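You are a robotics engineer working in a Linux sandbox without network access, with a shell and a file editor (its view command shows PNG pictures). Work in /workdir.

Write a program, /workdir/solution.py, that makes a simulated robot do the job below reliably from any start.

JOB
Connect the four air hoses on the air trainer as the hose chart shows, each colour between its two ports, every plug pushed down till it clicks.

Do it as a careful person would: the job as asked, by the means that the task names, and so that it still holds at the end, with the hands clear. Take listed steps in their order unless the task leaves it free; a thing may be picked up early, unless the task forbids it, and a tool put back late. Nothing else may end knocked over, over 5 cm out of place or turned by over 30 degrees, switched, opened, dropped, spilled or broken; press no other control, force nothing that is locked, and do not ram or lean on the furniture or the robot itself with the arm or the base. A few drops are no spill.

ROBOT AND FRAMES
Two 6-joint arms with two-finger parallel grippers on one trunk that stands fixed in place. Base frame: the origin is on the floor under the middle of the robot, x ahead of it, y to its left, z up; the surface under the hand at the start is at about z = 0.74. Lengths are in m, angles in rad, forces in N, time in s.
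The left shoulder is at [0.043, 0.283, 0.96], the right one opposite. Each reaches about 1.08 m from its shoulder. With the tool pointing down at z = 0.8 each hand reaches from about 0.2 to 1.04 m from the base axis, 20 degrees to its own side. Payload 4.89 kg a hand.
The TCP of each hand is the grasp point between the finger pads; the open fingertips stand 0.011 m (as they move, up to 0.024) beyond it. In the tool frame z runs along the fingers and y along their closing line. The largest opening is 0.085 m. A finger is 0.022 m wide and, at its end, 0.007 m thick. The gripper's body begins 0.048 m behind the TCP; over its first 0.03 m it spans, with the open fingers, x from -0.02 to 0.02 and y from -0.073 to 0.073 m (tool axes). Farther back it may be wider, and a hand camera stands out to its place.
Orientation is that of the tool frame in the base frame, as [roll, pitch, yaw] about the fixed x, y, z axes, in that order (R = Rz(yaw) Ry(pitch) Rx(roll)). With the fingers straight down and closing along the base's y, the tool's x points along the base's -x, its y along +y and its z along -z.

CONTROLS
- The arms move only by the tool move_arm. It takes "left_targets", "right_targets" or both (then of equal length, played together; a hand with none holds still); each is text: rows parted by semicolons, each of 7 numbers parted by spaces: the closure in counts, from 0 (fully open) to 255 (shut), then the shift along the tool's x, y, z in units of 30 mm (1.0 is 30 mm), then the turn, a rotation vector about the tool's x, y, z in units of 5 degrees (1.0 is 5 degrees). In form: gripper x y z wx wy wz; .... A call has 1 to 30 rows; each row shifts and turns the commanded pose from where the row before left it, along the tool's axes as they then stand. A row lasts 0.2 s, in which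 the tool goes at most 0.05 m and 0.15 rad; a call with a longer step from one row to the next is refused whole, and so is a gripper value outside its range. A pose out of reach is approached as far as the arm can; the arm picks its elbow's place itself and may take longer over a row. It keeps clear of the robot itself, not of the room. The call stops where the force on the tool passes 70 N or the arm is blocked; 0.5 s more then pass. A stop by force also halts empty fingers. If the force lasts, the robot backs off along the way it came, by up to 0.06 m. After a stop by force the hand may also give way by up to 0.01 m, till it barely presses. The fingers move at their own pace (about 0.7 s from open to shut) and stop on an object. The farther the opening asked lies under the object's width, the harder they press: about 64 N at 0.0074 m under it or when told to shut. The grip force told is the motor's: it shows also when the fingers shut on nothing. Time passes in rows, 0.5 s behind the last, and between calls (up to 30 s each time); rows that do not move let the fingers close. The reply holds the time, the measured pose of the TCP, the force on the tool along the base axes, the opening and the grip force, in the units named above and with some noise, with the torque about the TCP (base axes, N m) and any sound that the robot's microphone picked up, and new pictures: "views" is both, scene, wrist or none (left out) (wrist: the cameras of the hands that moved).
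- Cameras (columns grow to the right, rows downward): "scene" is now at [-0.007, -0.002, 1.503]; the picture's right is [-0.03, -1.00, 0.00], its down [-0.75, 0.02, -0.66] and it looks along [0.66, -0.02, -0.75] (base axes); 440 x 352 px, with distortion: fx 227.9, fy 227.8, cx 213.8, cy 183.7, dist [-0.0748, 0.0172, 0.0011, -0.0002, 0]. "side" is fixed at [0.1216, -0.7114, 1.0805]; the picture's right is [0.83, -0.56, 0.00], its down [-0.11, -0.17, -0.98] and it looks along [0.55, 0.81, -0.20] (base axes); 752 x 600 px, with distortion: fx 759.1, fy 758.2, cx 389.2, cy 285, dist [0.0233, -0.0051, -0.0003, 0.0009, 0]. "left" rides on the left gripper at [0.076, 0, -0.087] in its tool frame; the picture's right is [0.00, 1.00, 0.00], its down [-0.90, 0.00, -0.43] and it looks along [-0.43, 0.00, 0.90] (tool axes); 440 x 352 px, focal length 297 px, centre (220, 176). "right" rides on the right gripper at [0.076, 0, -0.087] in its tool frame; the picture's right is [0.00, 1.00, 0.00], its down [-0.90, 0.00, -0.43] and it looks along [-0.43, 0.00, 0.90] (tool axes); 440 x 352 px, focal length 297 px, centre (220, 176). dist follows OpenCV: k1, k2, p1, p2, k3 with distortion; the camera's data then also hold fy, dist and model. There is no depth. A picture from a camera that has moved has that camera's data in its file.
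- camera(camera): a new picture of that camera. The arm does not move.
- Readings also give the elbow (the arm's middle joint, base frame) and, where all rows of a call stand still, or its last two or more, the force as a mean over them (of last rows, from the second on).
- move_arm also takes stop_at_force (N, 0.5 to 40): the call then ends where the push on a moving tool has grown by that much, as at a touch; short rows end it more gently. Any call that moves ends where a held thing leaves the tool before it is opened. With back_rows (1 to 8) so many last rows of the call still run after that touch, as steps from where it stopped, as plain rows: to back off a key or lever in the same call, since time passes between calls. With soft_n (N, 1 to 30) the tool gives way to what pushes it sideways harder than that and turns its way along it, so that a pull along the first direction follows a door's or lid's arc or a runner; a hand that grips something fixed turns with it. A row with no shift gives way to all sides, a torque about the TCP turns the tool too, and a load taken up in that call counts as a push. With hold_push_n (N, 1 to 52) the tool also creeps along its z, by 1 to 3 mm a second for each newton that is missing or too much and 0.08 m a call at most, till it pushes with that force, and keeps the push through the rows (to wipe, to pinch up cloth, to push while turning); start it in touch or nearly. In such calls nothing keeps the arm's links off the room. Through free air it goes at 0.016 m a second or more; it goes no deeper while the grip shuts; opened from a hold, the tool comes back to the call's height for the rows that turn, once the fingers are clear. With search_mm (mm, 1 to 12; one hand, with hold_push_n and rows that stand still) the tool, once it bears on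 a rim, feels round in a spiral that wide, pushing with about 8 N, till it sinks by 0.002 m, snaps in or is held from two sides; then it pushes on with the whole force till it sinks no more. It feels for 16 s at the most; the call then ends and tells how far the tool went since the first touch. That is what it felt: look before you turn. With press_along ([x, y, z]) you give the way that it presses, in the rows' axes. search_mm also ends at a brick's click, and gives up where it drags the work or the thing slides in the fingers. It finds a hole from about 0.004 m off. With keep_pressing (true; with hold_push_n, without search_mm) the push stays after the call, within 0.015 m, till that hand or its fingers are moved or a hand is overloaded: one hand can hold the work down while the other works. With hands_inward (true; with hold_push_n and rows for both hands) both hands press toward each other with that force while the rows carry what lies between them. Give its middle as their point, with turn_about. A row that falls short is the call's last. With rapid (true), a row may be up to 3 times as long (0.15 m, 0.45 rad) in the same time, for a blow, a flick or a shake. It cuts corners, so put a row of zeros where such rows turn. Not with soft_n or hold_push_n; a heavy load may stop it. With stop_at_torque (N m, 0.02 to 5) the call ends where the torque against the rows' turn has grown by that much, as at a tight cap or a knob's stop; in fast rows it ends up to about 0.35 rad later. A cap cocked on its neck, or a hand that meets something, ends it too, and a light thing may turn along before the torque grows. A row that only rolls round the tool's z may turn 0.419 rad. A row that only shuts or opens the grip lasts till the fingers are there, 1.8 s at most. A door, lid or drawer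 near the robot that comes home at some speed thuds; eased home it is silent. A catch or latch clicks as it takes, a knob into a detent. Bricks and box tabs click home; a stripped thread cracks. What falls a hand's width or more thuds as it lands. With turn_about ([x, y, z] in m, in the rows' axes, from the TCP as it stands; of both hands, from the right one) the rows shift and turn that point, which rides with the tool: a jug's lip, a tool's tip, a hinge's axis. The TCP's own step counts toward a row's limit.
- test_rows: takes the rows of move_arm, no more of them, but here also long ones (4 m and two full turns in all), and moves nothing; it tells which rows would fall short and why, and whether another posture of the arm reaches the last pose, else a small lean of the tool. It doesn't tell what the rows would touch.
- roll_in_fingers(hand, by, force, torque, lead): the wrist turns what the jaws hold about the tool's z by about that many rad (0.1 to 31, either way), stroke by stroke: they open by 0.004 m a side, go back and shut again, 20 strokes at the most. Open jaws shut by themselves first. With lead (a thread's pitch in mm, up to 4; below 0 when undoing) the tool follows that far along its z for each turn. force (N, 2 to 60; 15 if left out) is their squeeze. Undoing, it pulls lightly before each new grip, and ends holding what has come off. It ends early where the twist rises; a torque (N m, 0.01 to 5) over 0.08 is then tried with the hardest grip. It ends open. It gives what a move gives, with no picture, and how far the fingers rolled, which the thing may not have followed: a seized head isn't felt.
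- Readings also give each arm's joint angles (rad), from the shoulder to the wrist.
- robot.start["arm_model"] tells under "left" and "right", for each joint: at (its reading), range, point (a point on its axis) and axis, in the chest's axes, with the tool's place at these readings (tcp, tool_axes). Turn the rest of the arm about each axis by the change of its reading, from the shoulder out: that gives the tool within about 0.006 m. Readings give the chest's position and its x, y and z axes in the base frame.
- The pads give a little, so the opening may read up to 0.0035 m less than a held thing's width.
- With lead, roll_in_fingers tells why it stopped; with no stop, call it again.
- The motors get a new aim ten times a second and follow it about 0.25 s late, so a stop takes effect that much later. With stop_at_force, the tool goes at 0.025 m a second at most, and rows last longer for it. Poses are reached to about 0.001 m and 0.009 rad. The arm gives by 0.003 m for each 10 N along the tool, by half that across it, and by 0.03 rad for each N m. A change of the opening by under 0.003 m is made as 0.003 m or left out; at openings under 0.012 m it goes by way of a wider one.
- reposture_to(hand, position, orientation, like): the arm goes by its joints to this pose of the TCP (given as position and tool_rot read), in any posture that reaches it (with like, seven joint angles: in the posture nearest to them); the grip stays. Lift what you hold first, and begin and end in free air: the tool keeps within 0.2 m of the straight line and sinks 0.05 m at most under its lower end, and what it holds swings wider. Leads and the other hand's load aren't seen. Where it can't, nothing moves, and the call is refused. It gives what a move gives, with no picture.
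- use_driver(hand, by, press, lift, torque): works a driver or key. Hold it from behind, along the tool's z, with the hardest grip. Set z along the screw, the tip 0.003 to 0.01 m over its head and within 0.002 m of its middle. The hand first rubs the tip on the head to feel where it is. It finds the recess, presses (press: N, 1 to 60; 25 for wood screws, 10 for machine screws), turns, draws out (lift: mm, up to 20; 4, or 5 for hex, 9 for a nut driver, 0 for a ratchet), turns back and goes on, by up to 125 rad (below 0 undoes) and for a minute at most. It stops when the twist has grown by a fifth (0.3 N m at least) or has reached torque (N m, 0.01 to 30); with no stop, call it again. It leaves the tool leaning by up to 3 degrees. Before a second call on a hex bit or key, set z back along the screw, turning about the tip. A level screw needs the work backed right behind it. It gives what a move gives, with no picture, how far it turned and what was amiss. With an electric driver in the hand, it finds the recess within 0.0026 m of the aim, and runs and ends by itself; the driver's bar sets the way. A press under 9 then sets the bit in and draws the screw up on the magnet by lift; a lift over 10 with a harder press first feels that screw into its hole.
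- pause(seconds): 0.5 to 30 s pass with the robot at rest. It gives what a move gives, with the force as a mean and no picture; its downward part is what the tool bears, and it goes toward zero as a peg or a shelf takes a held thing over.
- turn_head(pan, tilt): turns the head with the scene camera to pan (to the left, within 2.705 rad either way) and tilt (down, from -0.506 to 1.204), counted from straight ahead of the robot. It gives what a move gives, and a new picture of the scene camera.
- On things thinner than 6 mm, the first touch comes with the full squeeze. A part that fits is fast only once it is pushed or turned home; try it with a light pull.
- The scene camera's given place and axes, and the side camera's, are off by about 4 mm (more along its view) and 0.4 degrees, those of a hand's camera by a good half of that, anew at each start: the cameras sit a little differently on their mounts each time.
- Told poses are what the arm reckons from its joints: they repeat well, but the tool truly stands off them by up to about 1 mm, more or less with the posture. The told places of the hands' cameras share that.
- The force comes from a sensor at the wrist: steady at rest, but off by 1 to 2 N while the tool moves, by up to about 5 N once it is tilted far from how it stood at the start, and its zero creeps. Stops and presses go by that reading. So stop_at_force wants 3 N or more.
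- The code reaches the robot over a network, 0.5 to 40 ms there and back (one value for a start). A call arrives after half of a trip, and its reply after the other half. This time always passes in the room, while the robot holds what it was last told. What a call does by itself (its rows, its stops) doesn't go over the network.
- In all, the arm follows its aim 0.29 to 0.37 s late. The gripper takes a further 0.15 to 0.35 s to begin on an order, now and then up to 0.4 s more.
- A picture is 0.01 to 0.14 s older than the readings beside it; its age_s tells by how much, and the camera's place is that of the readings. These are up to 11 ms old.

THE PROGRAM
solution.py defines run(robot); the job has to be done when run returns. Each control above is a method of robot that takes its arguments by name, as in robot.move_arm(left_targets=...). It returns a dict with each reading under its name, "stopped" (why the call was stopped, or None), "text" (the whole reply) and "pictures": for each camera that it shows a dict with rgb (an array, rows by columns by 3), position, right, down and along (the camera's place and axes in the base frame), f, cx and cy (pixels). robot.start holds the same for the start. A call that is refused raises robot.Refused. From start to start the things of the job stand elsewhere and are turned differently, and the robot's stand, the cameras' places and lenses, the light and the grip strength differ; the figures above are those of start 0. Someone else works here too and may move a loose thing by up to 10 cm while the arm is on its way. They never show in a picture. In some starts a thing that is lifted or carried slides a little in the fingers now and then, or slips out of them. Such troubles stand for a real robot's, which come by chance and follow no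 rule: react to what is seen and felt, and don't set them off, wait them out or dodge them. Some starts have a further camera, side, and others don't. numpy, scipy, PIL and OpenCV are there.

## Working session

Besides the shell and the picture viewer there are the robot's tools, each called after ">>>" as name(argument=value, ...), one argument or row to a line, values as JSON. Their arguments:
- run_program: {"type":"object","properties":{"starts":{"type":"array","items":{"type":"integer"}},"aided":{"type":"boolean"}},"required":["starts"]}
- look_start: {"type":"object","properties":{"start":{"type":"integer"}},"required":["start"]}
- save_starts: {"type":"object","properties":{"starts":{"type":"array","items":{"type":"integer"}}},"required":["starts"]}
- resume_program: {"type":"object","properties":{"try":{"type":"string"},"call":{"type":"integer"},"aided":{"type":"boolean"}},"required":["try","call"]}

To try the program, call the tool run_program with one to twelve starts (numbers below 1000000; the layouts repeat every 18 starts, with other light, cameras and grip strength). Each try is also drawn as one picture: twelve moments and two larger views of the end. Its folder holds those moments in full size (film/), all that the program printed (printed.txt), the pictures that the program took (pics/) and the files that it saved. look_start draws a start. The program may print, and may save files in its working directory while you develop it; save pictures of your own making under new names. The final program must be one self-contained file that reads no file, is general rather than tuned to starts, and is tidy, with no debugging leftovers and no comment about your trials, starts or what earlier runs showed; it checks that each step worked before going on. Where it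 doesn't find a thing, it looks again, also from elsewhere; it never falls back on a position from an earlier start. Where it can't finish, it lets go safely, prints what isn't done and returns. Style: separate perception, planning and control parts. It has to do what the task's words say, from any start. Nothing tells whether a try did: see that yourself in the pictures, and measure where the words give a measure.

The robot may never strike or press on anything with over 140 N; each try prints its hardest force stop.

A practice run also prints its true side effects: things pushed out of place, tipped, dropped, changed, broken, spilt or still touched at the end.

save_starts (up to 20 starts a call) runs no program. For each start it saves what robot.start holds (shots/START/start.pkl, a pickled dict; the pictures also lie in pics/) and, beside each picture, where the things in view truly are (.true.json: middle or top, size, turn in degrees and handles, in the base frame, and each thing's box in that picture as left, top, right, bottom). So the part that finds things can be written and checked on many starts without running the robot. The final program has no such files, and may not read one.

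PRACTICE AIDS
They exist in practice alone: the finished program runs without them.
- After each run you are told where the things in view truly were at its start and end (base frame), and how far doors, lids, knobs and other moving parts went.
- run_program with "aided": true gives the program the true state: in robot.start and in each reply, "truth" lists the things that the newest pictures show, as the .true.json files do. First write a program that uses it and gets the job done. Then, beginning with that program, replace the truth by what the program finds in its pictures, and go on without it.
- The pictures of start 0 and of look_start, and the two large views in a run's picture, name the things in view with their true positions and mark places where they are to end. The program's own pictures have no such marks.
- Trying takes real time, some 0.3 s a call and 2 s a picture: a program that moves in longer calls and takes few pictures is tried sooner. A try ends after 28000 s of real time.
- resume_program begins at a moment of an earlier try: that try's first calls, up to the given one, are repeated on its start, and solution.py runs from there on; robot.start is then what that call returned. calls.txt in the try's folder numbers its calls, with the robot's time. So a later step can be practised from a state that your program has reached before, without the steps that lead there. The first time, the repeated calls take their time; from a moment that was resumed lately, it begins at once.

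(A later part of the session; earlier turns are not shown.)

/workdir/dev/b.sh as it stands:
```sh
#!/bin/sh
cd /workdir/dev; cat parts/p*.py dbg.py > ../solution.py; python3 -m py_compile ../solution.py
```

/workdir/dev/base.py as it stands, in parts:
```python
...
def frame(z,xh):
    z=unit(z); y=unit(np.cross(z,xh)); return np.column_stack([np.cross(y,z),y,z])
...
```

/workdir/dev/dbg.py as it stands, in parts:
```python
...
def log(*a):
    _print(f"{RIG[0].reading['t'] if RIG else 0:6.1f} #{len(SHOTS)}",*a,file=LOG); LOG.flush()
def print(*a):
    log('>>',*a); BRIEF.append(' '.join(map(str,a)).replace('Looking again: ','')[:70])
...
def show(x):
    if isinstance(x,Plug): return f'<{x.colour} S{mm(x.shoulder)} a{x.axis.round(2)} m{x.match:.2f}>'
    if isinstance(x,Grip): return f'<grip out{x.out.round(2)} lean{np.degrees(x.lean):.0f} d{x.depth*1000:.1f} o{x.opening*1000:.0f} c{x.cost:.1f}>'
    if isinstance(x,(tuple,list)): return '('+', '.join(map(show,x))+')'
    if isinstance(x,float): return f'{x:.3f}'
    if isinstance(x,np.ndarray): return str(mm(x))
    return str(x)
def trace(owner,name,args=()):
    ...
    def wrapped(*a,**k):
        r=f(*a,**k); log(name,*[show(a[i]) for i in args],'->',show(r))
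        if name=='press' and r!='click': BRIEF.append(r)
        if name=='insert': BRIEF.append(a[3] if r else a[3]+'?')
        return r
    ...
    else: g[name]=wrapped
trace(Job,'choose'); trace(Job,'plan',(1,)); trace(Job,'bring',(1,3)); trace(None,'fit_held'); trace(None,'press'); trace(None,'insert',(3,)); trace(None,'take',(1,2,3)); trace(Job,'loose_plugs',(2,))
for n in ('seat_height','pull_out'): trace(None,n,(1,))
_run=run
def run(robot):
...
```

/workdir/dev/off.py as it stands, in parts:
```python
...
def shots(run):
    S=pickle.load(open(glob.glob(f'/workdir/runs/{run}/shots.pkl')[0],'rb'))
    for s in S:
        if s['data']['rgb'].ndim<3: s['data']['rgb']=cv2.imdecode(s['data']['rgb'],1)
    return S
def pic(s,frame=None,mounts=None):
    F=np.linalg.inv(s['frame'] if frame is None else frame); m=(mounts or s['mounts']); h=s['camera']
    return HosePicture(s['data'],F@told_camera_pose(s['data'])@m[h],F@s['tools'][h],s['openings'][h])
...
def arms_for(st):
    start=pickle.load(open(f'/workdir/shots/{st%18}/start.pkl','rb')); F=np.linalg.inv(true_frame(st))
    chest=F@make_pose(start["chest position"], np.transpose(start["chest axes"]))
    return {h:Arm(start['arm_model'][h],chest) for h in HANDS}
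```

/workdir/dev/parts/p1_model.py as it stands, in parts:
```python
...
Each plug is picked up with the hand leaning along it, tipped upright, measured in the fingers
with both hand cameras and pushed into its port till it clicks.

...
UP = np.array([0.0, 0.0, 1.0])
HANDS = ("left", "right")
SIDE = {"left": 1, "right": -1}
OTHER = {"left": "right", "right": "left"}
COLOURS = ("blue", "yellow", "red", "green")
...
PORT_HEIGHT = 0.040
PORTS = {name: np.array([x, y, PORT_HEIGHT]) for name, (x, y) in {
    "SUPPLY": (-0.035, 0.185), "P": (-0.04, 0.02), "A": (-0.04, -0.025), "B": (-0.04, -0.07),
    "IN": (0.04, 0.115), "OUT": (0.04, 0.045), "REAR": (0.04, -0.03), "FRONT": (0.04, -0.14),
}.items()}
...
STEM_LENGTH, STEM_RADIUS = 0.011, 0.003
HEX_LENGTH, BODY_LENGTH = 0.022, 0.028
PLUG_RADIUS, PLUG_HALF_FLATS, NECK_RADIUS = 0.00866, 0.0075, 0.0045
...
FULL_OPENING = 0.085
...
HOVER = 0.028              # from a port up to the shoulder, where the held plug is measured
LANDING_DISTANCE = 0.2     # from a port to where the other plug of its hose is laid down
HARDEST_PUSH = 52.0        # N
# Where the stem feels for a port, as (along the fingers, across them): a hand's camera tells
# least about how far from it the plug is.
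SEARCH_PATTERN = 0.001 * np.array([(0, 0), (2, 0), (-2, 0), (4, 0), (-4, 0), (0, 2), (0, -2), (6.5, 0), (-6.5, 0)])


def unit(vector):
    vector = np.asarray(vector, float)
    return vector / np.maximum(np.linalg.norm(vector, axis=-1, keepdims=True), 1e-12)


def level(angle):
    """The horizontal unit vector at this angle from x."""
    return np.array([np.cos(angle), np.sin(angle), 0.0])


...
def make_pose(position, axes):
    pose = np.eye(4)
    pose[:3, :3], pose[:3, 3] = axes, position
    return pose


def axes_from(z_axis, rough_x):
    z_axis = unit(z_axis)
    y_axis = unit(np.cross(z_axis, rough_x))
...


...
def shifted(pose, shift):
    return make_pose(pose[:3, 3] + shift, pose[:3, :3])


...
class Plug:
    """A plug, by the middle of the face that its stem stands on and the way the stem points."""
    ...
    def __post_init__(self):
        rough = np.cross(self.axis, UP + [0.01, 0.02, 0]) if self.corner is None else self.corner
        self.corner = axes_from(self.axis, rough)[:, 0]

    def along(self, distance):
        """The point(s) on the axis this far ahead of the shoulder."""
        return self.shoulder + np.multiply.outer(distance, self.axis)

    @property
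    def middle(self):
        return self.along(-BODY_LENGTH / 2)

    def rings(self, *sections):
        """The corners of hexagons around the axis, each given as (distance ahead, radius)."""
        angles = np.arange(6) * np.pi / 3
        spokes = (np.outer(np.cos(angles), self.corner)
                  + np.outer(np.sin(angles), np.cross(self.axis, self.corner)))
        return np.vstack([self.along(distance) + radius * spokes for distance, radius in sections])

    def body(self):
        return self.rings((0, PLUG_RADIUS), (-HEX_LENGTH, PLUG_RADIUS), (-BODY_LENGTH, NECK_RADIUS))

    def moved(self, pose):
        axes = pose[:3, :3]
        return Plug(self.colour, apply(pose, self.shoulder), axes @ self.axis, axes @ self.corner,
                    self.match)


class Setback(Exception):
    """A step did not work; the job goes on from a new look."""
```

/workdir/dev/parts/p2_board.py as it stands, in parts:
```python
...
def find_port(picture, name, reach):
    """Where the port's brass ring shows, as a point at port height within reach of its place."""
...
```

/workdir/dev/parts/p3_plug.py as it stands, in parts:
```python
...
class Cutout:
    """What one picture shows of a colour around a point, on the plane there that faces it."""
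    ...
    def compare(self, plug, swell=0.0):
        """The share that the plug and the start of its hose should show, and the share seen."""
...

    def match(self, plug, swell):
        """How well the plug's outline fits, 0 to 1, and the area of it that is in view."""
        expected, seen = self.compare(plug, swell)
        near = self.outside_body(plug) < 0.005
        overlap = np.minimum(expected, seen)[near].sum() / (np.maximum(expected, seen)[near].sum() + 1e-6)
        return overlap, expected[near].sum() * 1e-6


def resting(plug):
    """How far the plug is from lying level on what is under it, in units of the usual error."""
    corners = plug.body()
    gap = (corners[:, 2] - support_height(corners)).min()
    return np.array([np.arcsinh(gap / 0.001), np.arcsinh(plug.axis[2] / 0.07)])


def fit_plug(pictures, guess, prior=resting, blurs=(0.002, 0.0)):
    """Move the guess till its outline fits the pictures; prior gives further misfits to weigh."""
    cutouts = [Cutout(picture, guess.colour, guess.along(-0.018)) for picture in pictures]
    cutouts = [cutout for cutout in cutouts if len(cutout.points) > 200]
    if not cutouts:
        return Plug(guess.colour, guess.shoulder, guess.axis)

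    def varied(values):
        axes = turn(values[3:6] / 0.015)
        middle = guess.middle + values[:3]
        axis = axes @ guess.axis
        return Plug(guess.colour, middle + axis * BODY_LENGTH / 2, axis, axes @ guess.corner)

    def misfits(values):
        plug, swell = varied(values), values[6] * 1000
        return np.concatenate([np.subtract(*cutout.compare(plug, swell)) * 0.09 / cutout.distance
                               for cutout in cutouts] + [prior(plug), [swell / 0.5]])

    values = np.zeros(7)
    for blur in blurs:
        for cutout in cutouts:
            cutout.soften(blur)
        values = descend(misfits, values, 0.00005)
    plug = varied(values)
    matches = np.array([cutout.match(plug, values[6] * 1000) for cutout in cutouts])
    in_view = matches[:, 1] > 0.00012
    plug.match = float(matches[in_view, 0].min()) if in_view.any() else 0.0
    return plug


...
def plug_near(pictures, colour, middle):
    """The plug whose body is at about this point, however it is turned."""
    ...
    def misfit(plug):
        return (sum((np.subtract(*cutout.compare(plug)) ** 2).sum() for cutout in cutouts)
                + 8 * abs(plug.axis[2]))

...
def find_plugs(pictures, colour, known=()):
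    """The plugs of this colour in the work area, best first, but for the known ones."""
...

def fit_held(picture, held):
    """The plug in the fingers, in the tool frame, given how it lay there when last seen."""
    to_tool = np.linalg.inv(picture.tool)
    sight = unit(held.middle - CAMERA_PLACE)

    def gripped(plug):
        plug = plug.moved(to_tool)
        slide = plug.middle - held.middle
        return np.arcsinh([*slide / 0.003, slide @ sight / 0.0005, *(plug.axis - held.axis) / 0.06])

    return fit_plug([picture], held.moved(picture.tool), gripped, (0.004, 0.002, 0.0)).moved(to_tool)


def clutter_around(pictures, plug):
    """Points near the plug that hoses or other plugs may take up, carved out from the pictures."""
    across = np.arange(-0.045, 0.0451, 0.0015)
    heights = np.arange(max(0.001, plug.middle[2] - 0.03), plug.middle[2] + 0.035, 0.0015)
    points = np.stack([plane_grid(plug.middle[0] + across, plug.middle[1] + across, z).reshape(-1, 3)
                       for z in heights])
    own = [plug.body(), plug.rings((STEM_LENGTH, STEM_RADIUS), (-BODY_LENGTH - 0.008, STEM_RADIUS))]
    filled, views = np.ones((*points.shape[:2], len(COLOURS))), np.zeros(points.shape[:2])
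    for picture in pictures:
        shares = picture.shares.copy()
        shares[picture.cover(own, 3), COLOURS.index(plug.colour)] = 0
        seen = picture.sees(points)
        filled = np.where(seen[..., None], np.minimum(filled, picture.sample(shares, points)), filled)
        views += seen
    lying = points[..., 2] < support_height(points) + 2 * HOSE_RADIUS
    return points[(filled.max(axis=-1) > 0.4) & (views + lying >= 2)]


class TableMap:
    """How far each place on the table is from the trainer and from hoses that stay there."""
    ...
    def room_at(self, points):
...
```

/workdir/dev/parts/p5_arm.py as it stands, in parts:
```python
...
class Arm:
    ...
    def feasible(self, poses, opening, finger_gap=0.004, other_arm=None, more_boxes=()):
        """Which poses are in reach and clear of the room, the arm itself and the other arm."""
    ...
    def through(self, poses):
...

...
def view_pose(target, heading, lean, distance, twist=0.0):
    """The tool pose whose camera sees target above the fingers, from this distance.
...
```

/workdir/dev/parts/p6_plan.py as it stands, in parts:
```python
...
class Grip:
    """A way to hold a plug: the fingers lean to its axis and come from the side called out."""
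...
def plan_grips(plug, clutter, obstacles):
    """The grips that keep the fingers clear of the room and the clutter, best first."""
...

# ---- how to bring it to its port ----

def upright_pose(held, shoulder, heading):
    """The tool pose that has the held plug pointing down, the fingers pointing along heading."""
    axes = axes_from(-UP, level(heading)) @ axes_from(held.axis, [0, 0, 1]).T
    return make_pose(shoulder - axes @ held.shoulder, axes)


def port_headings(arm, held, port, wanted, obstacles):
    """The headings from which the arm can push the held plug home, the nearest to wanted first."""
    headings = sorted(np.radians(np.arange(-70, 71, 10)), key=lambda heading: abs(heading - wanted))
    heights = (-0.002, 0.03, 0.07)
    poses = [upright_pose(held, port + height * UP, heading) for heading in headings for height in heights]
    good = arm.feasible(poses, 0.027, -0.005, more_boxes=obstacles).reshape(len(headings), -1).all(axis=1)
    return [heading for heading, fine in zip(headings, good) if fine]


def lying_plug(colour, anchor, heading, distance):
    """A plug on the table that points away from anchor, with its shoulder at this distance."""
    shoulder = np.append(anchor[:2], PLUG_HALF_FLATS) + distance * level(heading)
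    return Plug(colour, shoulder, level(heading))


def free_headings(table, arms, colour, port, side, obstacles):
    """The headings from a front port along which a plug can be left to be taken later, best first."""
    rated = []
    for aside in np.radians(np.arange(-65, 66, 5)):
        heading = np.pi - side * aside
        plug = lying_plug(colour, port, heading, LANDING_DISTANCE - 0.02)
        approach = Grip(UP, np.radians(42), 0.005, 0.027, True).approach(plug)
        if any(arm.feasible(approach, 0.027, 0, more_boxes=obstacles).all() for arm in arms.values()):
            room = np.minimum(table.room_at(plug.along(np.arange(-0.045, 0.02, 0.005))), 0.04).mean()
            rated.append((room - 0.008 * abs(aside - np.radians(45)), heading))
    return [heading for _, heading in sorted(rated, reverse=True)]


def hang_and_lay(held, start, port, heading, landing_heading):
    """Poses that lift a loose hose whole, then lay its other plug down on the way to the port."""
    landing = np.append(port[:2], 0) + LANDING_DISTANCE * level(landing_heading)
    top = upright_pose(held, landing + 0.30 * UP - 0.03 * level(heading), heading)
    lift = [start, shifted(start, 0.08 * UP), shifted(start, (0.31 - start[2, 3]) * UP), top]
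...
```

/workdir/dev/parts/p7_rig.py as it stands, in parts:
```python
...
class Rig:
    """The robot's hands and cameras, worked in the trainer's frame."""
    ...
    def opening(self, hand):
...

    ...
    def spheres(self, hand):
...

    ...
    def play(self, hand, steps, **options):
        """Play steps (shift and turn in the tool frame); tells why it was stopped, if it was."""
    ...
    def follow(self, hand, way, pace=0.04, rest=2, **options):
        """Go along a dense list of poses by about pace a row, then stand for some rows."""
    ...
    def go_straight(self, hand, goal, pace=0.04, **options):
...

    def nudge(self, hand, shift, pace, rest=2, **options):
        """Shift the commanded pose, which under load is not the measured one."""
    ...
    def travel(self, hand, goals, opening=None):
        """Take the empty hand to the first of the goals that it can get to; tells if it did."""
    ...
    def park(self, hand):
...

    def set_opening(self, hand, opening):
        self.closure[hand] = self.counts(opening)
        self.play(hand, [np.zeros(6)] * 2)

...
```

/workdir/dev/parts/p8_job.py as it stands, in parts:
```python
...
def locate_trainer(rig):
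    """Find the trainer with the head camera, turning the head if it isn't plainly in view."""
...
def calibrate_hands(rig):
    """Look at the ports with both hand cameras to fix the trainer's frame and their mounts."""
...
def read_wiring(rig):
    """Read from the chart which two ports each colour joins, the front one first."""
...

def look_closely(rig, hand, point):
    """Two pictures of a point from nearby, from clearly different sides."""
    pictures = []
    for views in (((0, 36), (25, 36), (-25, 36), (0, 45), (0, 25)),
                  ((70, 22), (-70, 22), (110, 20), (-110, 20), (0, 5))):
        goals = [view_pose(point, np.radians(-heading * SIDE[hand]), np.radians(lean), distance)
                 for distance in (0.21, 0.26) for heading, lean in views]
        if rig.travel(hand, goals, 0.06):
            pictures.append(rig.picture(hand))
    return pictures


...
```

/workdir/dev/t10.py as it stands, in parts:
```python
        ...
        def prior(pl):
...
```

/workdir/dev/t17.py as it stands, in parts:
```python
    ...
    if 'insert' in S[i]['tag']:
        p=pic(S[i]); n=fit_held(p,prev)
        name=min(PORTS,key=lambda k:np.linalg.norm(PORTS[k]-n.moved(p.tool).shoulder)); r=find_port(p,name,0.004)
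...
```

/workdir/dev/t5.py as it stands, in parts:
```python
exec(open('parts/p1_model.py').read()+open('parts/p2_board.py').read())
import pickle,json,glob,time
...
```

View /workdir/view/a.png

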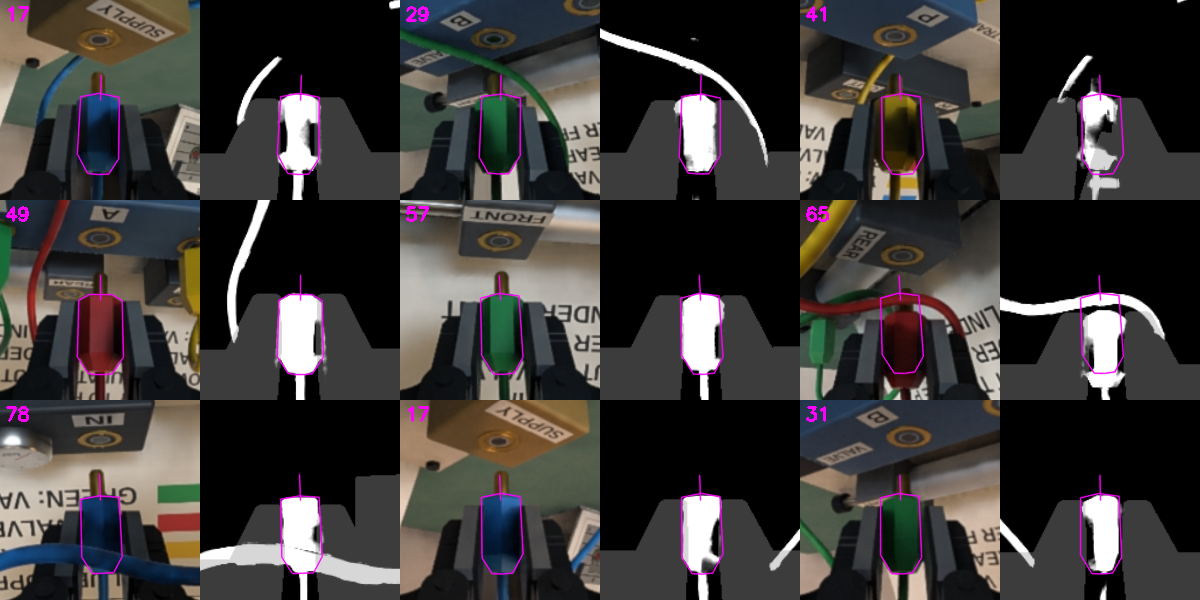

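```bash
cd /workdir/dev; python3 - <<'E'
p='parts/p3_plug.py'; s=open(p).read()
a=s.index('def fit_held('); b=s.index('def clutter_around(')
s=s[:a]+'''def slide_plug(pictures, plug, reach):
    """The plug, slid along its axis by up to reach till its outline fits the pictures best.

    Gives None where no picture shows enough of it.
    """
    cutouts = [Cutout(picture, plug.colour, plug.along(-0.018)) for picture in pictures]
    cutouts = [cutout for cutout in cutouts if cutout.match(plug)[1] > LEAST_IN_VIEW]
    if not cutouts:
        return None

    def misfit(slide):
        return 1000 * abs(slide) + sum((np.subtract(*cutout.compare(plug.slid(slide))) ** 2).sum()
                                       for cutout in cutouts)

    seen = plug.slid(min(np.arange(-reach, reach, 0.00025), key=misfit))
    seen.match = float(max(cutout.match(seen)[0] for cutout in cutouts))
    return seen


def fit_held(picture, held):
    """The plug in the fingers, in the tool frame, given about how it lies there; None if unseen."""
    between_pads = np.array([1, 0, 1])
    centred = Plug(held.colour, held.shoulder * between_pads, unit(held.axis * between_pads), held.corner)
    seen = slide_plug([picture], centred.moved(picture.tool), 0.012)
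    return seen.moved(np.linalg.inv(picture.tool)) if seen and seen.match > 0.4 else None


'''+s[b:]
s=s.replace('def match(self, plug, swell):','def match(self, plug, swell=0.0):')
s=s.replace('in_view = matches[:, 1] > 0.00012','in_view = matches[:, 1] > LEAST_IN_VIEW')
s=s.replace('''    """How far the plug is from lying level on what is under it, in units of the usual error."""''','''    """How far the plug is from lying or standing on what is under it, in units of the usual error."""''')
s=s.replace('np.arcsinh(plug.axis[2] / 0.07)])','np.arcsinh(plug.slant / 0.07)])')
s=s.replace('''        return (sum((np.subtract(*cutout.compare(plug)) ** 2).sum() for cutout in cutouts)
                + 8 * abs(plug.axis[2]))''','''        return sum((np.subtract(*cutout.compare(plug)) ** 2).sum() for cutout in cutouts) + 8 * abs(plug.slant)''')
s=s.replace('def fit_plug(pictures, guess, prior=resting, blurs=(0.002, 0.0)):\n    """Move the guess till its outline fits the pictures; prior gives further misfits to weigh."""','def fit_plug(pictures, guess):\n    """Move the guess till its outline fits the pictures."""')
s=s.replace('[prior(plug), [swell / 0.5]]','[resting(plug), [swell / 0.5]]').replace('for blur in blurs:','for blur in (0.002, 0.0):')
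open(p,'w').write(s)

p='parts/p1_model.py'; s=open(p).read()
s=s.replace('''with both hand cameras and pushed''','''with the hand's camera and pushed''')
s=s.replace('''    def rings(self, *sections):''','''    @property
    def slant(self):
        """How far it is from level or from standing on its stem, whichever is nearer (a sine)."""
        return self.axis[2] if self.axis[2] > -0.707 else np.hypot(*self.axis[:2])

    @property
    def port(self):
        """The name of the port that it stands in, or None."""
        near = [name for name, port in PORTS.items() if np.linalg.norm(self.along(0.004) - port) < 0.009]
        return near[0] if near and self.axis[2] < -0.85 else None

    def slid(self, distance):
        return Plug(self.colour, self.along(distance), self.axis, self.corner)

    def rings(self, *sections):''')
s=s.replace('''HARDEST_PUSH = 52.0        # N
''','''HARDEST_PUSH = 52.0        # N
HARDEST_TUG = 12.0         # N, on a hose that is carried
LEAST_IN_VIEW = 0.00012    # m^2 of a plug that a picture must show to count
# The hoses are connected from left to right, the hand on the right and the slack on the left.
FIRST_HEADING, SECOND_HEADING = np.radians(80), np.radians(60)   # of the fingers at a port
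LANDING_HEADING, RESTING_HEADING = np.radians(120), np.radians(150)   # from a port to a plug laid down
''')
open(p,'w').write(s)

p='parts/p6_plan.py'; s=open(p).read()
a=s.index('# ---- how to bring it to its port')
s=s[:a]+'''# ---- how to bring it to its port ----

@dataclass
class Errand:
    """A plug that is to go into a port."""
    plug: Plug
    port: str
    anchor: str       # the port that holds the other plug of its hose, or None
    obstacles: list   # boxes around the other plugs that stand in ports
    landings: list    # free headings from the port, along which to lay the other plug down


@dataclass
class Plan:
    cost: float
    hand: str
    grip: Grip


def holding_pose(held, shoulder, axis, toward):
    """The tool pose that gives the held plug this shoulder and axis, the fingers leaning toward."""
    axes = axes_from(axis, toward) @ axes_from(held.axis, [0, 0, 1]).T
    return make_pose(shoulder - axes @ held.shoulder, axes)


def upright_pose(held, shoulder, heading):
    """The tool pose that has the held plug pointing down, the fingers pointing along heading."""
    return holding_pose(held, shoulder, -UP, level(heading))


def port_headings(arm, held, port, wanted, obstacles):
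    """The headings from which the arm can push the held plug home, the nearest to wanted first."""
    headings = sorted(np.radians(np.arange(-80, 91, 10)), key=lambda heading: abs(heading - wanted))
    heights = (-0.002, 0.03, 0.07)
    poses = [upright_pose(held, port + height * UP, heading) for heading in headings for height in heights]
    good = arm.feasible(poses, 0.027, -0.005, more_boxes=obstacles).reshape(len(headings), -1).all(axis=1)
    return [heading for heading, fine in zip(headings, good) if fine]


def lying_plug(colour, port, heading, distance):
    """A plug on the table that points away from the port, with its shoulder at this distance."""
    shoulder = np.append(port[:2], PLUG_HALF_FLATS) + distance * level(heading)
    return Plug(colour, shoulder, level(heading))


def free_headings(table, arms, colour, port, wanted, obstacles):
    """The headings from a front port along which a plug can be left to be taken later, best first."""
    rated = []
    for heading in np.radians(np.arange(105, 250, 5)):
        plug = lying_plug(colour, port, heading, LANDING_DISTANCE - 0.02)
        approach = Grip(UP, np.radians(42), 0.005, 0.027, True).approach(plug)
        if any(arm.feasible(approach, 0.027, 0, more_boxes=obstacles).all() for arm in arms.values()):
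            room = np.minimum(table.room_at(plug.along(np.arange(-0.045, 0.02, 0.005))), 0.04).mean()
            rated.append((room - 0.025 * abs(heading - wanted), heading))
    return [heading for _, heading in sorted(rated, reverse=True)]


def hang_and_lay(held, start, port, heading, landing_heading):
    """Poses that lift a loose hose whole, then lay its other plug down on the way to the port."""
    landing = np.append(port[:2], 0) + LANDING_DISTANCE * level(landing_heading)
    top = upright_pose(held, landing + 0.30 * UP - 0.03 * level(heading), heading)
    return [start, shifted(start, (0.31 - start[2, 3]) * UP), top, shifted(top, -0.06 * UP),
            shifted(top, -0.11 * UP - 0.06 * level(landing_heading)),
            upright_pose(held, port + 0.09 * UP, heading), upright_pose(held, port + HOVER * UP, heading)]


def swing_over(held, start, port, heading, anchor):
    """Poses that bring the second plug of a hose to its port, the hose always ahead of the hand."""
    return [start, shifted(start, 0.09 * UP)] + [
        upright_pose(held, shoulder, heading)
        for shoulder in (anchor - 0.05 * level(heading) + 0.11 * UP, port + 0.09 * UP, port + HOVER * UP)]


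def clear_carry(arm, poses, obstacles, other_arm=None):
    return arm.feasible(arm.through(poses)[5::2], 2 * PLUG_RADIUS, 0, other_arm, obstacles).all()


def plan_carry(arm, errand, held, start, other_arm=None):
    """The way from start to over the port, as (cost, heading of the fingers there, poses), or None."""
    port = PORTS[errand.port]
    wanted = SECOND_HEADING if errand.anchor else FIRST_HEADING
    for heading in port_headings(arm, held, port, wanted, errand.obstacles)[:8]:
        if errand.anchor:
            ways = [swing_over(held, start, port, heading, PORTS[errand.anchor])]
        else:
            ways = [hang_and_lay(held, start, port, heading, landing) for landing in errand.landings[:3]]
        for poses in ways:
            if clear_carry(arm, poses, errand.obstacles, other_arm):
                return 3 * abs(heading - wanted), heading, poses
    return None


def plan_errand(arms, errand, clutter):
    """The hand and grip that do best for taking the plug and carrying it to its port, or None."""
    best = None
    for grip in plan_grips(errand.plug, clutter, errand.obstacles)[:60]:
        if best and grip.cost >= best.cost - 0.2:
            break
        approach = grip.approach(errand.plug)
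        held = errand.plug.moved(np.linalg.inv(approach[-1]))
        for hand, arm in arms.items():
            if arm.feasible(approach, grip.opening, 0, more_boxes=errand.obstacles).all():
                carry = plan_carry(arm, errand, held, approach[-1])
                if carry and (best is None or grip.cost + carry[0] < best.cost):
                    best = Plan(grip.cost + carry[0], hand, grip)
    return best


def plan_laying_down(arm, held, start, port, headings, obstacles):
    """Poses that lay the held plug on the table along one of these headings from the port, or None."""
    for heading in headings:
        plug = lying_plug(held.colour, port, heading, LANDING_DISTANCE - 0.04)
        lying = holding_pose(held, plug.shoulder + 0.005 * UP, plug.axis, -UP)
        poses = [start, shifted(start, max(0.0, 0.17 - start[2, 3]) * UP), shifted(lying, 0.11 * UP), lying]
        if clear_carry(arm, poses, obstacles):
            return poses
    return None


'''
open(p,'w').write(s)

p='parts/p8_job.py'; s=open(p).read()
a=s.index('def look_closely(')
s=s[:a]+'''def look_around(rig, views):
    """Pictures of both hands, each view as (target, heading, lean, distance) for the left one."""
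    pictures = []
    for hand in sorted(HANDS, key=lambda hand: rig.pose(hand)[2, 3]):
        side = SIDE[hand]
        for target, heading, lean, distance in views:
            goals = [view_pose(np.multiply(target, [1, side, 1]), np.radians(heading * side),
                               np.radians(lean + more), distance) for more in (0, 7, 15, 25)]
            if rig.travel(hand, goals, FULL_OPENING):
                pictures.append(rig.picture(hand))
        if len(views) > 1:
            rig.park(hand)
    return pictures


def look_closely(rig, hand, point):
    """Two pictures of a point from nearby, from clearly different sides."""
    pictures = []
    for views in (((0, 36), (25, 36), (-25, 36), (0, 45), (0, 25)),
                  ((70, 22), (-70, 22), (110, 20), (-110, 20), (50, 40), (-50, 40), (0, 5))):
        goals = [view_pose(point, np.radians(-heading * SIDE[hand]), np.radians(lean), distance)
                 for distance in (0.21, 0.26) for heading, lean in views]
        if rig.travel(hand, goals, 0.06):
            pictures.append(rig.picture(hand))
    return pictures


def holds_plug(rig, hand):
    return 0.011 < rig.opening(hand) < 0.0185


def take(rig, hand, plug, grip, pictures):
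    """Close the fingers on the plug; gives the plug in the tool frame."""
    if not rig.travel(hand, grip.approach(plug)[:1], grip.opening):
        raise Setback(f"no way to the {plug.colour} plug")
    seen = fit_plug([*pictures, rig.picture(hand)], plug)
    if seen.match < 0.55 or np.linalg.norm(seen.middle - plug.middle) > 0.004:
        raise Setback(f"the {plug.colour} plug is not where it was")
    approach = grip.approach(seen)
    stopped = rig.follow(hand, approach, 0.005, stop_at_force=6)
    if stopped and np.linalg.norm(rig.pose(hand)[:3, 3] - approach[-1, :3, 3]) > grip.depth - 0.0025:
        raise Setback(f"the fingers met something beside the {plug.colour} plug")
    rig.set_opening(hand, 0)
    held = fit_held(rig.picture(hand), seen.moved(np.linalg.inv(rig.pose(hand))))
    if not holds_plug(rig, hand) or held is None:
        raise Setback(f"the fingers did not close cleanly on the {plug.colour} plug")
    return held


def carry(rig, hand, poses):
    """Take the held plug through these poses, and make sure that it is still held."""
    way = rig.arms[hand].through([rig.pose(hand), *poses[1:]])
    stopped = rig.follow(hand, way, 0.02, stop_at_force=HARDEST_TUG)
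    if stopped:
        rig.wait(hand)
    if not holds_plug(rig, hand):
        raise Setback("the plug slipped out of the fingers")
    if stopped:
        raise Setback("the hose held the hand back")


def pull_out(rig, hand):
    """Draw the held plug straight up out of its port."""
    height = rig.pose(hand)[2, 3]
    rig.nudge(hand, 0.036 * UP, 0.003, rest=4)
    if not holds_plug(rig, hand) or rig.pose(hand)[2, 3] < height + 0.02:
        raise Setback("the plug did not come out of its port")


def press(rig, hand, gap, heading):
    """Push the held plug down from gap above its port, rock it if it sticks, and ease off again.

    Tells what came of it: "click", "rim" if the stem didn't go in, or "stuck".
    """
    ahead, aside = level(heading), level(heading + np.pi / 2)
    rocks = [radius * level(heading + angle) for radius in (0.003, 0.005)
             for angle in (0, np.pi, np.pi / 2, -np.pi / 2)]
    rig.wait(hand)
    unloaded, start = rig.force(hand), rig.pose(hand)[:3, 3]
    rig.sounds, outcome, touch = "", "stuck", None
    aim, rock, step = start, np.zeros(3), -(gap + 0.004) * UP
    for _ in range(24):
        if rig.nudge(hand, step, 0.003):
            return "click" if "snap" in rig.sounds else "stuck"
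        aim = aim + step
        force, place = rig.force(hand) - unloaded, rig.pose(hand)[:3, 3]
        if touch is None and force[2] > 3:
            touch = place
        if "snap" in rig.sounds:
            outcome = "click"
            break
        if start[2] - place[2] > gap + STEM_LENGTH + 0.012 or (force[2] > 15 and touch[2] - place[2] < 0.0013):
            outcome = "rim"
            break
        step = -np.clip((HARDEST_PUSH - force[2]) * 0.0005, -0.002, 0.005) * UP
        if force[2] > HARDEST_PUSH - 4 or rock.any():
            if not rocks:
                break
            step, rock = step + rocks[0] - rock, rocks.pop(0)
        elif touch is not None:   # give way sideways, but keep the plug from tipping in the fingers
            step = step + 0.00012 * (force @ aside) * aside + ((touch - place) @ ahead) * ahead
    rig.nudge(hand, rig.pose(hand)[:3, 3] - aim, 0.006)
    return outcome


def insert(rig, hand, held, name, heading):
    """Bring the held plug from over its port into it, till it clicks."""
    ahead, aside, gap = level(heading), level(heading + np.pi / 2), 0.003
    picture, colour = rig.picture(hand), held.colour
    held = fit_held(picture, held)
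    if held is None:
        raise Setback(f"the {colour} plug is not plainly seen in the fingers")
    ring = find_port(picture, name, 0.004)
    port = PORTS[name] + (0 if ring is None else ((ring - PORTS[name]) @ aside) * aside)
    stuck = 0
    for forward, sideways in SEARCH_PATTERN:
        above = port + forward * ahead + sideways * aside + (STEM_LENGTH + gap) * UP
        rig.go_straight(hand, upright_pose(held, above, heading), 0.006, rest=1)
        outcome = press(rig, hand, gap, heading)
        if outcome == "click":
            return
        if not holds_plug(rig, hand):
            raise Setback("the plug slipped out of the fingers")
        if outcome == "rim":
            rig.nudge(hand, gap * UP, 0.006, rest=1)
            continue
        pull_out(rig, hand)
        stuck += 1
        if stuck == 2:
            break
    raise Setback(f"the {colour} plug did not click into port {name}")


def let_go(rig, hand):
    """Open the fingers a little and draw them back along themselves."""
    if rig.opening(hand) < 0.022:
        rig.set_opening(hand, 0.026)
    pose = rig.pose(hand)
    if pose[2, 3] < 0.13:
        back = unit(UP * 0.3 - pose[:3, 2])
        rig.go_straight(hand, shifted(pose, 0.08 * back), 0.02)


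def plug_boxes(ports):
    return [(PORTS[name] - [0.01, 0.01, 0], PORTS[name] + [0.01, 0.01, BODY_LENGTH + 0.006]) for name in ports]


class Job:
    """Connects plug after plug, each time from a new look at the table."""

    TABLE_VIEWS = [((-0.2, 0.17, 0), 0, 15, 0.42)]
    FURTHER_VIEWS = [((-0.36, 0.27, 0), 0, 0, 0.42), ((-0.02, 0.12, 0.02), 0, 28, 0.32)]
    PORT_VIEWS = [((0, 0.11, 0.05), 0, 55, 0.25), ((0, 0.03, 0.05), -35, 55, 0.25)]

    def __init__(self, rig, wiring):
        self.rig, self.wiring = rig, wiring
        self.seated = {}   # port name: plug
        self.tried = []    # where the plugs lay that were gone for

    def set_seated(self, name, colour):
        if colour is None:
            self.seated.pop(name, None)
        else:
            self.seated[name] = Plug(colour, PORTS[name], -UP)
        self.rig.obstacles = plug_boxes(self.seated)

    def open_ports(self, colour):
        return [name for name in self.wiring[colour] if name not in self.seated]

    def unfinished(self):
        """The colours that are left: those begun first, then from left to right."""
        return sorted(filter(self.open_ports, COLOURS), key=lambda colour: (
            len(self.open_ports(colour)), -sum(PORTS[name][1] for name in self.wiring[colour])))

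    def seated_plugs(self, colour):
        return [plug for plug in self.seated.values() if plug.colour == colour]

    def loose_plugs(self, pictures, colour):
        return find_plugs(pictures, colour, self.seated_plugs(colour))[:len(self.open_ports(colour))]

    def tries_at(self, plug):
        return sum(np.linalg.norm(plug.middle - place) < 0.015 for place in self.tried)

    def survey(self):
        pictures, colour = look_around(self.rig, self.TABLE_VIEWS), self.unfinished()[0]
        if len(self.loose_plugs(pictures, colour)) < len(self.open_ports(colour)):
            pictures += look_around(self.rig, self.FURTHER_VIEWS)
        return pictures

    def errand(self, plug, table):
        staying = [name for name in self.seated if name != plug.port]
        ports = sorted(self.wiring[plug.colour], key=staying.__contains__)
        anchor, obstacles = ports[1] if ports[1] in staying else None, plug_boxes(staying)
        landings = [] if anchor else free_headings(table, self.rig.arms, plug.colour, PORTS[ports[0]],
                                                   LANDING_HEADING, obstacles)
        return Errand(plug, ports[0], anchor, obstacles, landings)

    def choose(self, pictures):
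        """The plug to take next, and the hand for it.

        One that stands loosely in a port comes first. One that has clicked is taken out again
        only where the other plug of its hose can't be had.
        """
        options = []
        for rank, colour in enumerate(self.unfinished()):
            if options and min(option[0] for option in options) < 25 * rank:
                break
            table = TableMap(pictures, colour)
            plugs = [(plug, -12 if plug.port else 0) for plug in self.loose_plugs(pictures, colour)]
            for plug, extra in plugs + [(plug, 18) for plug in self.seated_plugs(colour)]:
                plan = plan_errand(self.rig.arms, self.errand(plug, table), clutter_around(pictures, plug))
                if plan:
                    options.append((25 * rank + extra + plan.cost + 4 * self.tries_at(plug), plug, plan.hand))
        if not options:
            raise Setback("no plug can be taken")
        return min(options, key=lambda option: option[0])[1:]

    def connect_next(self):
        rig, survey = self.rig, self.survey()
        rough, hand = self.choose(survey)
        tries, table = self.tries_at(rough), TableMap(survey, rough.colour)
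        self.tried.append(rough.middle)
        rig.park(OTHER[hand])
        pictures = look_closely(rig, hand, rough.middle)
        plug = plug_near(pictures, rough.colour, rough.middle)
        if plug.match < 0.55:
            raise Setback(f"the {plug.colour} plug is not where it was")
        errand = self.errand(plug, table)
        plan = plan_errand(rig.arms, errand, clutter_around(pictures + survey, plug))
        if plan is None or plan.cost > 6 + 4 * tries:
            raise Setback(f"the fingers have little room at the {plug.colour} plug")
        rig.park(OTHER[plan.hand])
        try:
            self.deliver(plan.hand, errand, take(rig, plan.hand, plug, plan.grip, pictures), table)
        finally:
            let_go(rig, plan.hand)

    def deliver(self, hand, errand, held, table):
        """Put the plug just taken into its port, or else back on the table."""
        rig, arm = self.rig, self.rig.arms[hand]
        if errand.plug.port:
            pull_out(rig, hand)
            self.set_seated(errand.plug.port, None)
        try:
            way = plan_carry(arm, errand, held, rig.pose(hand), rig.spheres(OTHER[hand]))
            if way is None:
                raise Setback(f"no way to carry the {held.colour} plug to port {errand.port}")
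            _, heading, poses = way
            carry(rig, hand, poses)
            insert(rig, hand, held, errand.port, heading)
            self.set_seated(errand.port, held.colour)
        except Setback:
            if holds_plug(rig, hand) and rig.pose(hand)[2, 3] > PORT_HEIGHT:
                front = PORTS[self.wiring[held.colour][0]]
                headings = free_headings(table, rig.arms, held.colour, front, RESTING_HEADING, rig.obstacles)
                poses = plan_laying_down(arm, held, rig.pose(hand), front, headings, rig.obstacles)
                if poses:
                    carry(rig, hand, poses)
            raise

    def check(self):
        """Look at the ports, and count those as open again whose plug is gone or stands high."""
        pictures = look_around(self.rig, self.PORT_VIEWS)
        for name, plug in list(self.seated.items()):
            seen = slide_plug(pictures, plug, 0.008)
            if seen and (seen.match < 0.3 or seen.shoulder[2] > PORT_HEIGHT + 0.003):
                print(f"Looking again: the {plug.colour} plug is not home in port {name}.")
                self.set_seated(name, None)

    def work(self):
        for _ in range(30):
            try:
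                self.connect_next()
            except Setback as setback:
                print(f"Looking again: {setback}.")
            if not self.unfinished():
                self.check()
            if not self.unfinished():
                print("All four hoses are connected.")
                return
        raise Setback("no plug has clicked into " + ", ".join(name for name in PORTS if name not in self.seated))


def run(robot):
    rig = Rig(robot)
    try:
        rig.park_both()
        locate_trainer(rig)
        calibrate_hands(rig)
        Job(rig, read_wiring(rig)).work()
    except (Setback, robot.Refused) as trouble:
        print(f"Not done: {trouble}.")
    rig.park_both()


'''
open(p,'w').write(s)

p='parts/p7_rig.py'; s=open(p).read()
s=s.replace('''    def set_opening(self''','''    def park_both(self):
        for hand in sorted(HANDS, key=lambda hand: self.pose(hand)[2, 3]):
            self.park(hand)

    def wait(self, hand):
        """Stand still for long enough that the fingers settle and the force is told as a mean."""
        self.play(hand, [np.zeros(6)] * 3)

    def set_opening(self''')
open(p,'w').write(s)

p='dbg.py'; s=open(p).read()
s=s.replace("if name=='insert': BRIEF.append(a[3] if r else a[3]+'?')","if name=='insert': BRIEF.append(a[3])")
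s=s.replace("    if isinstance(x,(tuple,list))","    if isinstance(x,Errand): return f'[{show(x.plug)} to {x.port} land{np.degrees(x.landings[:2]).round()}]'\n    if isinstance(x,Plan): return f'[{x.hand} {x.cost:.1f} {show(x.grip)}]'\n    if isinstance(x,(tuple,list))")
a=s.index("trace(Job,'choose')"); b=s.index('_run=run')
s=s[:a]+"""trace(Job,'choose'); trace(None,'plan_errand',(1,)); trace(None,'fit_held'); trace(None,'press'); trace(None,'insert',(3,4)); trace(None,'take',(1,2,3)); trace(None,'pull_out',(1,))
_slide=slide_plug
def slide_plug(pictures,plug,reach):
    r=_slide(pictures,plug,reach)
    if len(pictures)>1: log('check',plug.port,show(r))
    return r
"""+s[b:]
open(p,'w').write(s)
E
sh b.sh; sed -i 's/n=fit_held(p,prev)/n=fit_held(p,prev) or prev/' t17.py; python3 t17.py 008_start0 008_start4 | cut -c1-150
cat > t18.py <<'E'
from off import *
# offline planning check on survey pictures
for st in (0,4,11):
    S=shots(f'006_start{st}') if st==11 else shots(f'008_start{st}')
    class R: pass
    rig=R(); rig.arms=arms_for(st); 
    if st==11: break
    ps=[pic(s) for s in S if 'overview' in s['tag']][:2]
    job=Job(rig,{'blue':['SUPPLY','IN'],'yellow':['P','OUT'],'red':['A','REAR'],'green':['B','FRONT']})
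    for c in COLOURS:
        table=TableMap(ps,c)
        for q in job.loose_plugs(ps,c):
            t=time.time(); e=job.errand(q,table); pl=plan_errand(rig.arms,e,clutter_around(ps,q))
            print(st,c,(q.shoulder*1000).round(),np.degrees(e.landings[:2]).round(),pl and (pl.hand,round(pl.cost,1),round(pl.grip.cost,1)),round(time.time()-t,1))
E
python3 t18.py
```

```text
17 left SUPPLY old  5.3  1.3 34.8 0.66 0.04 0.75 0.80 new [ 5.4  0.  35.2] [0.66 0.   0.75] 0.78 0.3
29 right B old  6.9  1.7 34.5 0.69 0.03 0.73 0.81 new [ 6.7 -0.  34.7] [0.68 0.   0.73] 0.8 -0.3
41 left P old  5.5  2.6 34.5 0.67 0.   0.74 0.68 new [ 5.1  0.  34.2] [0.67 0.   0.75] 0.6 -0.6
49 left A old  4.1  0.6 34.1 0.66 0.   0.75 0.95 new [ 4.  -0.  34.1] [0.66 0.   0.75] 0.93 -0.3
57 right FRONT old  5.4 -0.3 33.2  0.66 -0.04  0.75 0.89 new [ 5.5  0.  33.3] [0.66 0.   0.75] 0.89 0.4
65 right REAR old 10.6 -2.4 37.3  0.68 -0.05  0.73 0.68 new [10.  0. 39.] [0.67 0.   0.74] 0.67 -0.4
78 left IN old  7.6  0.2 35.9  0.75 -0.03  0.66 0.91 new [ 7.5  0.  35.8] [0.76 0.   0.65] 0.88 0.3
17 right SUPPLY old  5.8 -1.1 35.1  0.67 -0.03  0.74 0.83 new [ 5.7  0.  35.4] [ 0.67 -0.    0.74] 0.82 -0.9
31 right B old  6.2 -1.7 35.2  0.68 -0.02  0.73 0.76 new [ 5.9 -0.  35.2] [ 0.67 -0.    0.74] 0.71 -0.1
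0 blue [-131.  274.    8.] [120. 115.] ('left', np.float64(0.0), np.float64(0.0)) 0.5
0 blue [-150.  -46.    9.] [120. 115.] ('left', np.float64(8.9), np.float64(8.9)) 1.2
0 yellow [-232.  -89.    8.] [140. 135.] ('left', np.float64(0.0), np.float64(0.0)) 0.5
0 yellow [-237.  234.    8.] [140. 135.] ('left', np.float64(0.0), np.float64(0.0)) 0.5
0 red [-128. -135.    8.] [150. 155.] ('left', np.float64(8.8), np.float64(8.8)) 0.6
0 red [-123.  187.    8.] [150. 155.] ('left', np.float64(1.3), np.float64(1.3)) 0.6
0 green [-118. -205.    9.] [150. 155.] ('right', np.float64(0.0), np.float64(0.0)) 0.5
0 green [-202.  105.    8.] [150. 155.] ('right', np.float64(0.0), np.float64(0.0)) 0.8
4 blue [-162. -163.    8.] [120. 115.] ('left', np.float64(0.0), np.float64(0.0)) 0.5
4 blue [-153.  158.    8.] [120. 115.] ('left', np.float64(0.0), np.float64(0.0)) 0.6
4 yellow [-238.   32.    8.] [150. 125.] ('right', np.float64(2.9), np.float64(2.9)) 1.0
4 yellow [-161. -280.    8.] [150. 125.] ('right', np.float64(0.0), np.float64(0.0)) 0.5
4 red [-104.  254.    8.] [150. 155.] ('right', np.float64(1.2), np.float64(0.6)) 0.5
4 red [-115.  -66.    8.] [150. 155.] ('right', np.float64(0.8), np.float64(0.3)) 0.6
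4 green [-250.  180.    8.] [150. 155.] ('right', np.float64(0.0), np.float64(0.0)) 0.5
4 green [-219. -139.    8.] [150. 155.] ('right', np.float64(9.2), np.float64(9.2)) 0.5
```

```bash
cd /workdir/dev; python3 - <<'E'
p='parts/p3_plug.py'; s=open(p).read()
s=s.replace('return 1000 * abs(slide)','return 8000 * abs(slide)')
open(p,'w').write(s)
p='parts/p6_plan.py'; s=open(p).read()
s=s.replace('''        if best and grip.cost >= best.cost - 0.2:''','''        if best and grip.cost >= best.cost - 0.5:''')
s=s.replace('''                if carry and (best is None or grip.cost + carry[0] < best.cost):
                    best = Plan(grip.cost + carry[0], hand, grip)''','''                if carry:
                    cost = grip.cost + carry[0] + abs(errand.plug.middle[1] - arm.base[1])
                    best = best if best and best.cost <= cost else Plan(cost, hand, grip)''')
open(p,'w').write(s)
E
sh b.sh; python3 t17.py 008_start0 | cut -c1-150 | sed -n '3p;6p'
```

```text
41 left P old  5.5  2.6 34.5 0.67 0.   0.74 0.68 new [ 5.1  0.  34.2] [0.67 0.   0.75] 0.6 -0.6
65 right REAR old 10.6 -2.4 37.3  0.68 -0.05  0.73 0.68 new [ 5.3  0.  33.8] [0.67 0.   0.74] 0.72 -0.4
```

>>> run_program(
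  starts=[0,4,11],
  aided=true,
)

```text
start 0: the program ran to its end; ended at 762 s after 312 calls; force stops 0; side effects: none; picture: runs/010_start0/film.png
truly, at the start (base frame, m): blue air hose middle [0.619, 0.115, 0.743]; blue hose plug middle [0.628, 0.268, 0.747], turned -28.0 degrees; blue hose plug middle [0.61, -0.038, 0.747], turned -161.0 degrees; yellow air hose middle [0.525, 0.074, 0.743]; yellow hose plug middle [0.522, 0.228, 0.747], turned 76.0 degrees; yellow hose plug middle [0.527, -0.08, 0.747], turned 103.0 degrees; red air hose middle [0.633, 0.027, 0.743]; red hose plug middle [0.636, 0.181, 0.747], turned 95.0 degrees; red hose plug middle [0.631, -0.126, 0.747], turned 76.0 degrees; green air hose middle [0.599, -0.048, 0.743]; green hose plug middle [0.558, 0.1, 0.747], turned -18.0 degrees; green hose plug middle [0.639, -0.196, 0.747], turned -123.0 degrees; teach pointer middle [0.602, 0.484, 0.797], turned -90.0 degrees; mast camera middle [0.672, 0.485, 0.779], turned 0.0 degrees; tool holder middle [0.638, 0.485, 0.754], turned -90.0 degrees; hose chart middle [0.937, 0.0, 0.873], turned -90.0 degrees
truly, at the end (base frame, m): blue air hose middle [0.779, 0.123, 0.814]; blue hose plug middle [0.723, 0.185, 0.789], turned 75.0 degrees; blue hose plug middle [0.798, 0.115, 0.789], turned 78.0 degrees; yellow air hose middle [0.771, 0.07, 0.816]; yellow hose plug middle [0.718, 0.02, 0.789], turned 169.0 degrees; yellow hose plug middle [0.798, 0.045, 0.789], turned 178.0 degrees; red air hose middle [0.753, -0.006, 0.814]; red hose plug middle [0.718, -0.025, 0.789], turned 76.0 degrees; red hose plug middle [0.798, -0.03, 0.789], turned 60.0 degrees; green air hose middle [0.79, -0.084, 0.841];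 green hose plug middle [0.798, -0.14, 0.789], turned 0.0 degrees; green hose plug middle [0.718, -0.07, 0.789], turned -98.0 degrees; teach pointer middle [0.602, 0.484, 0.797], turned -90.0 degrees; mast camera middle [0.672, 0.485, 0.779], turned 0.0 degrees; tool holder middle [0.638, 0.485, 0.754], turned -90.0 degrees; index pin middle [0.543, 0.66, 0.748], turned -90.0 degrees
SUPPLY | IN | rim | rim | P | rim | rim | P | OUT | A | REAR | B | FRONT | All four hoses are connected. real 922

start 4: the program ran to its end; ended at 685 s after 262 calls; force stops 0; side effects: none; picture: runs/010_start4/film.png
truly, at the start (base frame, m): blue air hose middle [0.552, -0.104, 0.743]; blue hose plug middle [0.556, 0.05, 0.747], turned -26.0 degrees; blue hose plug middle [0.547, -0.257, 0.747], turned -159.0 degrees; yellow air hose middle [0.51, -0.225, 0.743]; yellow hose plug middle [0.472, -0.076, 0.747], turned 84.0 degrees; yellow hose plug middle [0.547, -0.374, 0.747], turned 138.0 degrees; red air hose middle [0.6, -0.007, 0.743]; red hose plug middle [0.605, 0.146, 0.747], turned 98.0 degrees; red hose plug middle [0.595, -0.161, 0.747], turned 72.0 degrees; green air hose middle [0.482, -0.081, 0.745]; green hose plug middle [0.46, 0.071, 0.747], turned 134.0 degrees; green hose plug middle [0.49, -0.234, 0.748], turned -91.0 degrees; teach pointer middle [0.552, 0.385, 0.797], turned -90.0 degrees; mast camera middle [0.622, 0.385, 0.779], turned 0.0 degrees; tool holder middle [0.588, 0.385, 0.754], turned -90.0 degrees
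truly, at the end (base frame, m): blue air hose middle [0.696, 0.074, 0.852]; blue hose plug middle [0.748, 0.015, 0.789], turned 58.0 degrees; blue hose plug middle [0.673, 0.085, 0.789], turned -69.0 degrees; yellow air hose middle [0.741, -0.048, 0.817]; yellow hose plug middle [0.748, -0.055, 0.789], turned 69.0 degrees; yellow hose plug middle [0.668, -0.08, 0.789], turned -97.0 degrees; red air hose middle [0.745, -0.121, 0.817]; red hose plug middle [0.748, -0.13, 0.789], turned 1.0 degrees; red hose plug middle [0.668, -0.125, 0.789], turned -107.0 degrees; green air hose middle [0.691, -0.18, 0.843]; green hose plug middle [0.748, -0.24, 0.789], turned 0.0 degrees; green hose plug middle [0.668, -0.17, 0.789], turned -96.0 degrees; teach pointer middle [0.552, 0.385, 0.797], turned -90.0 degrees; index pin middle [0.493, 0.56, 0.748], turned -90.0 degrees; mast camera middle [0.622, 0.385, 0.779], turned 0.0 degrees; tool holder middle [0.588, 0.385, 0.754], turned -90.0 degrees
rim | SUPPLY | IN | P | OUT | A | REAR | B | FRONT | All four hoses are connected. real 793

start 11: the program ran to its end; ended at 808 s after 327 calls; force stops 0; side effects: none; picture: runs/010_start11/film.png
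truly, at the start (base frame, m): blue air hose middle [0.714, -0.017, 0.743]; blue hose plug middle [0.692, 0.135, 0.747], turned -16.0 degrees; blue hose plug middle [0.737, -0.168, 0.747], turned -149.0 degrees; yellow air hose middle [0.576, 0.114, 0.743]; yellow hose plug middle [0.599, 0.266, 0.747], turned 67.0 degrees; yellow hose plug middle [0.553, -0.037, 0.747], turned 94.0 degrees; red air hose middle [0.735, 0.082, 0.743]; red hose plug middle [0.716, 0.234, 0.747], turned 107.0 degrees; red hose plug middle [0.754, -0.07, 0.747], turned 80.0 degrees; green air hose middle [0.662, 0.038, 0.743]; green hose plug middle [0.669, 0.191, 0.747], turned -36.0 degrees; green hose plug middle [0.656, -0.115, 0.747], turned -140.0 degrees; teach pointer middle [0.702, 0.534, 0.797], turned -90.0 degrees; mast camera middle [0.772, 0.535, 0.779], turned 0.0 degrees; tool holder middle [0.738, 0.535, 0.754], turned -90.0 degrees
truly, at the end (base frame, m): blue air hose middle [0.898, 0.212, 0.827]; blue hose plug middle [0.898, 0.165, 0.789], turned 17.0 degrees; blue hose plug middle [0.823, 0.234, 0.789], turned -97.0 degrees; yellow air hose middle [0.87, 0.121, 0.815]; yellow hose plug middle [0.818, 0.07, 0.789], turned 169.0 degrees; yellow hose plug middle [0.898, 0.095, 0.789], turned 178.0 degrees; red air hose middle [0.851, 0.043, 0.812]; red hose plug middle [0.818, 0.025, 0.789], turned 48.0 degrees; red hose plug middle [0.898, 0.02, 0.789], turned 61.0 degrees; green air hose middle [0.897, -0.043, 0.828]; green hose plug middle [0.898, -0.09, 0.789], turned -28.0 degrees; green hose plug middle [0.818, -0.02, 0.789], turned -98.0 degrees; teach pointer middle [0.702, 0.534, 0.797], turned -90.0 degrees
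SUPPLY | IN | P | the plug did not come out of its port. | P | rim | OUT | A | REAR | B | rim | rim | rim | FRONT | All four hoses are connected. real 935
```

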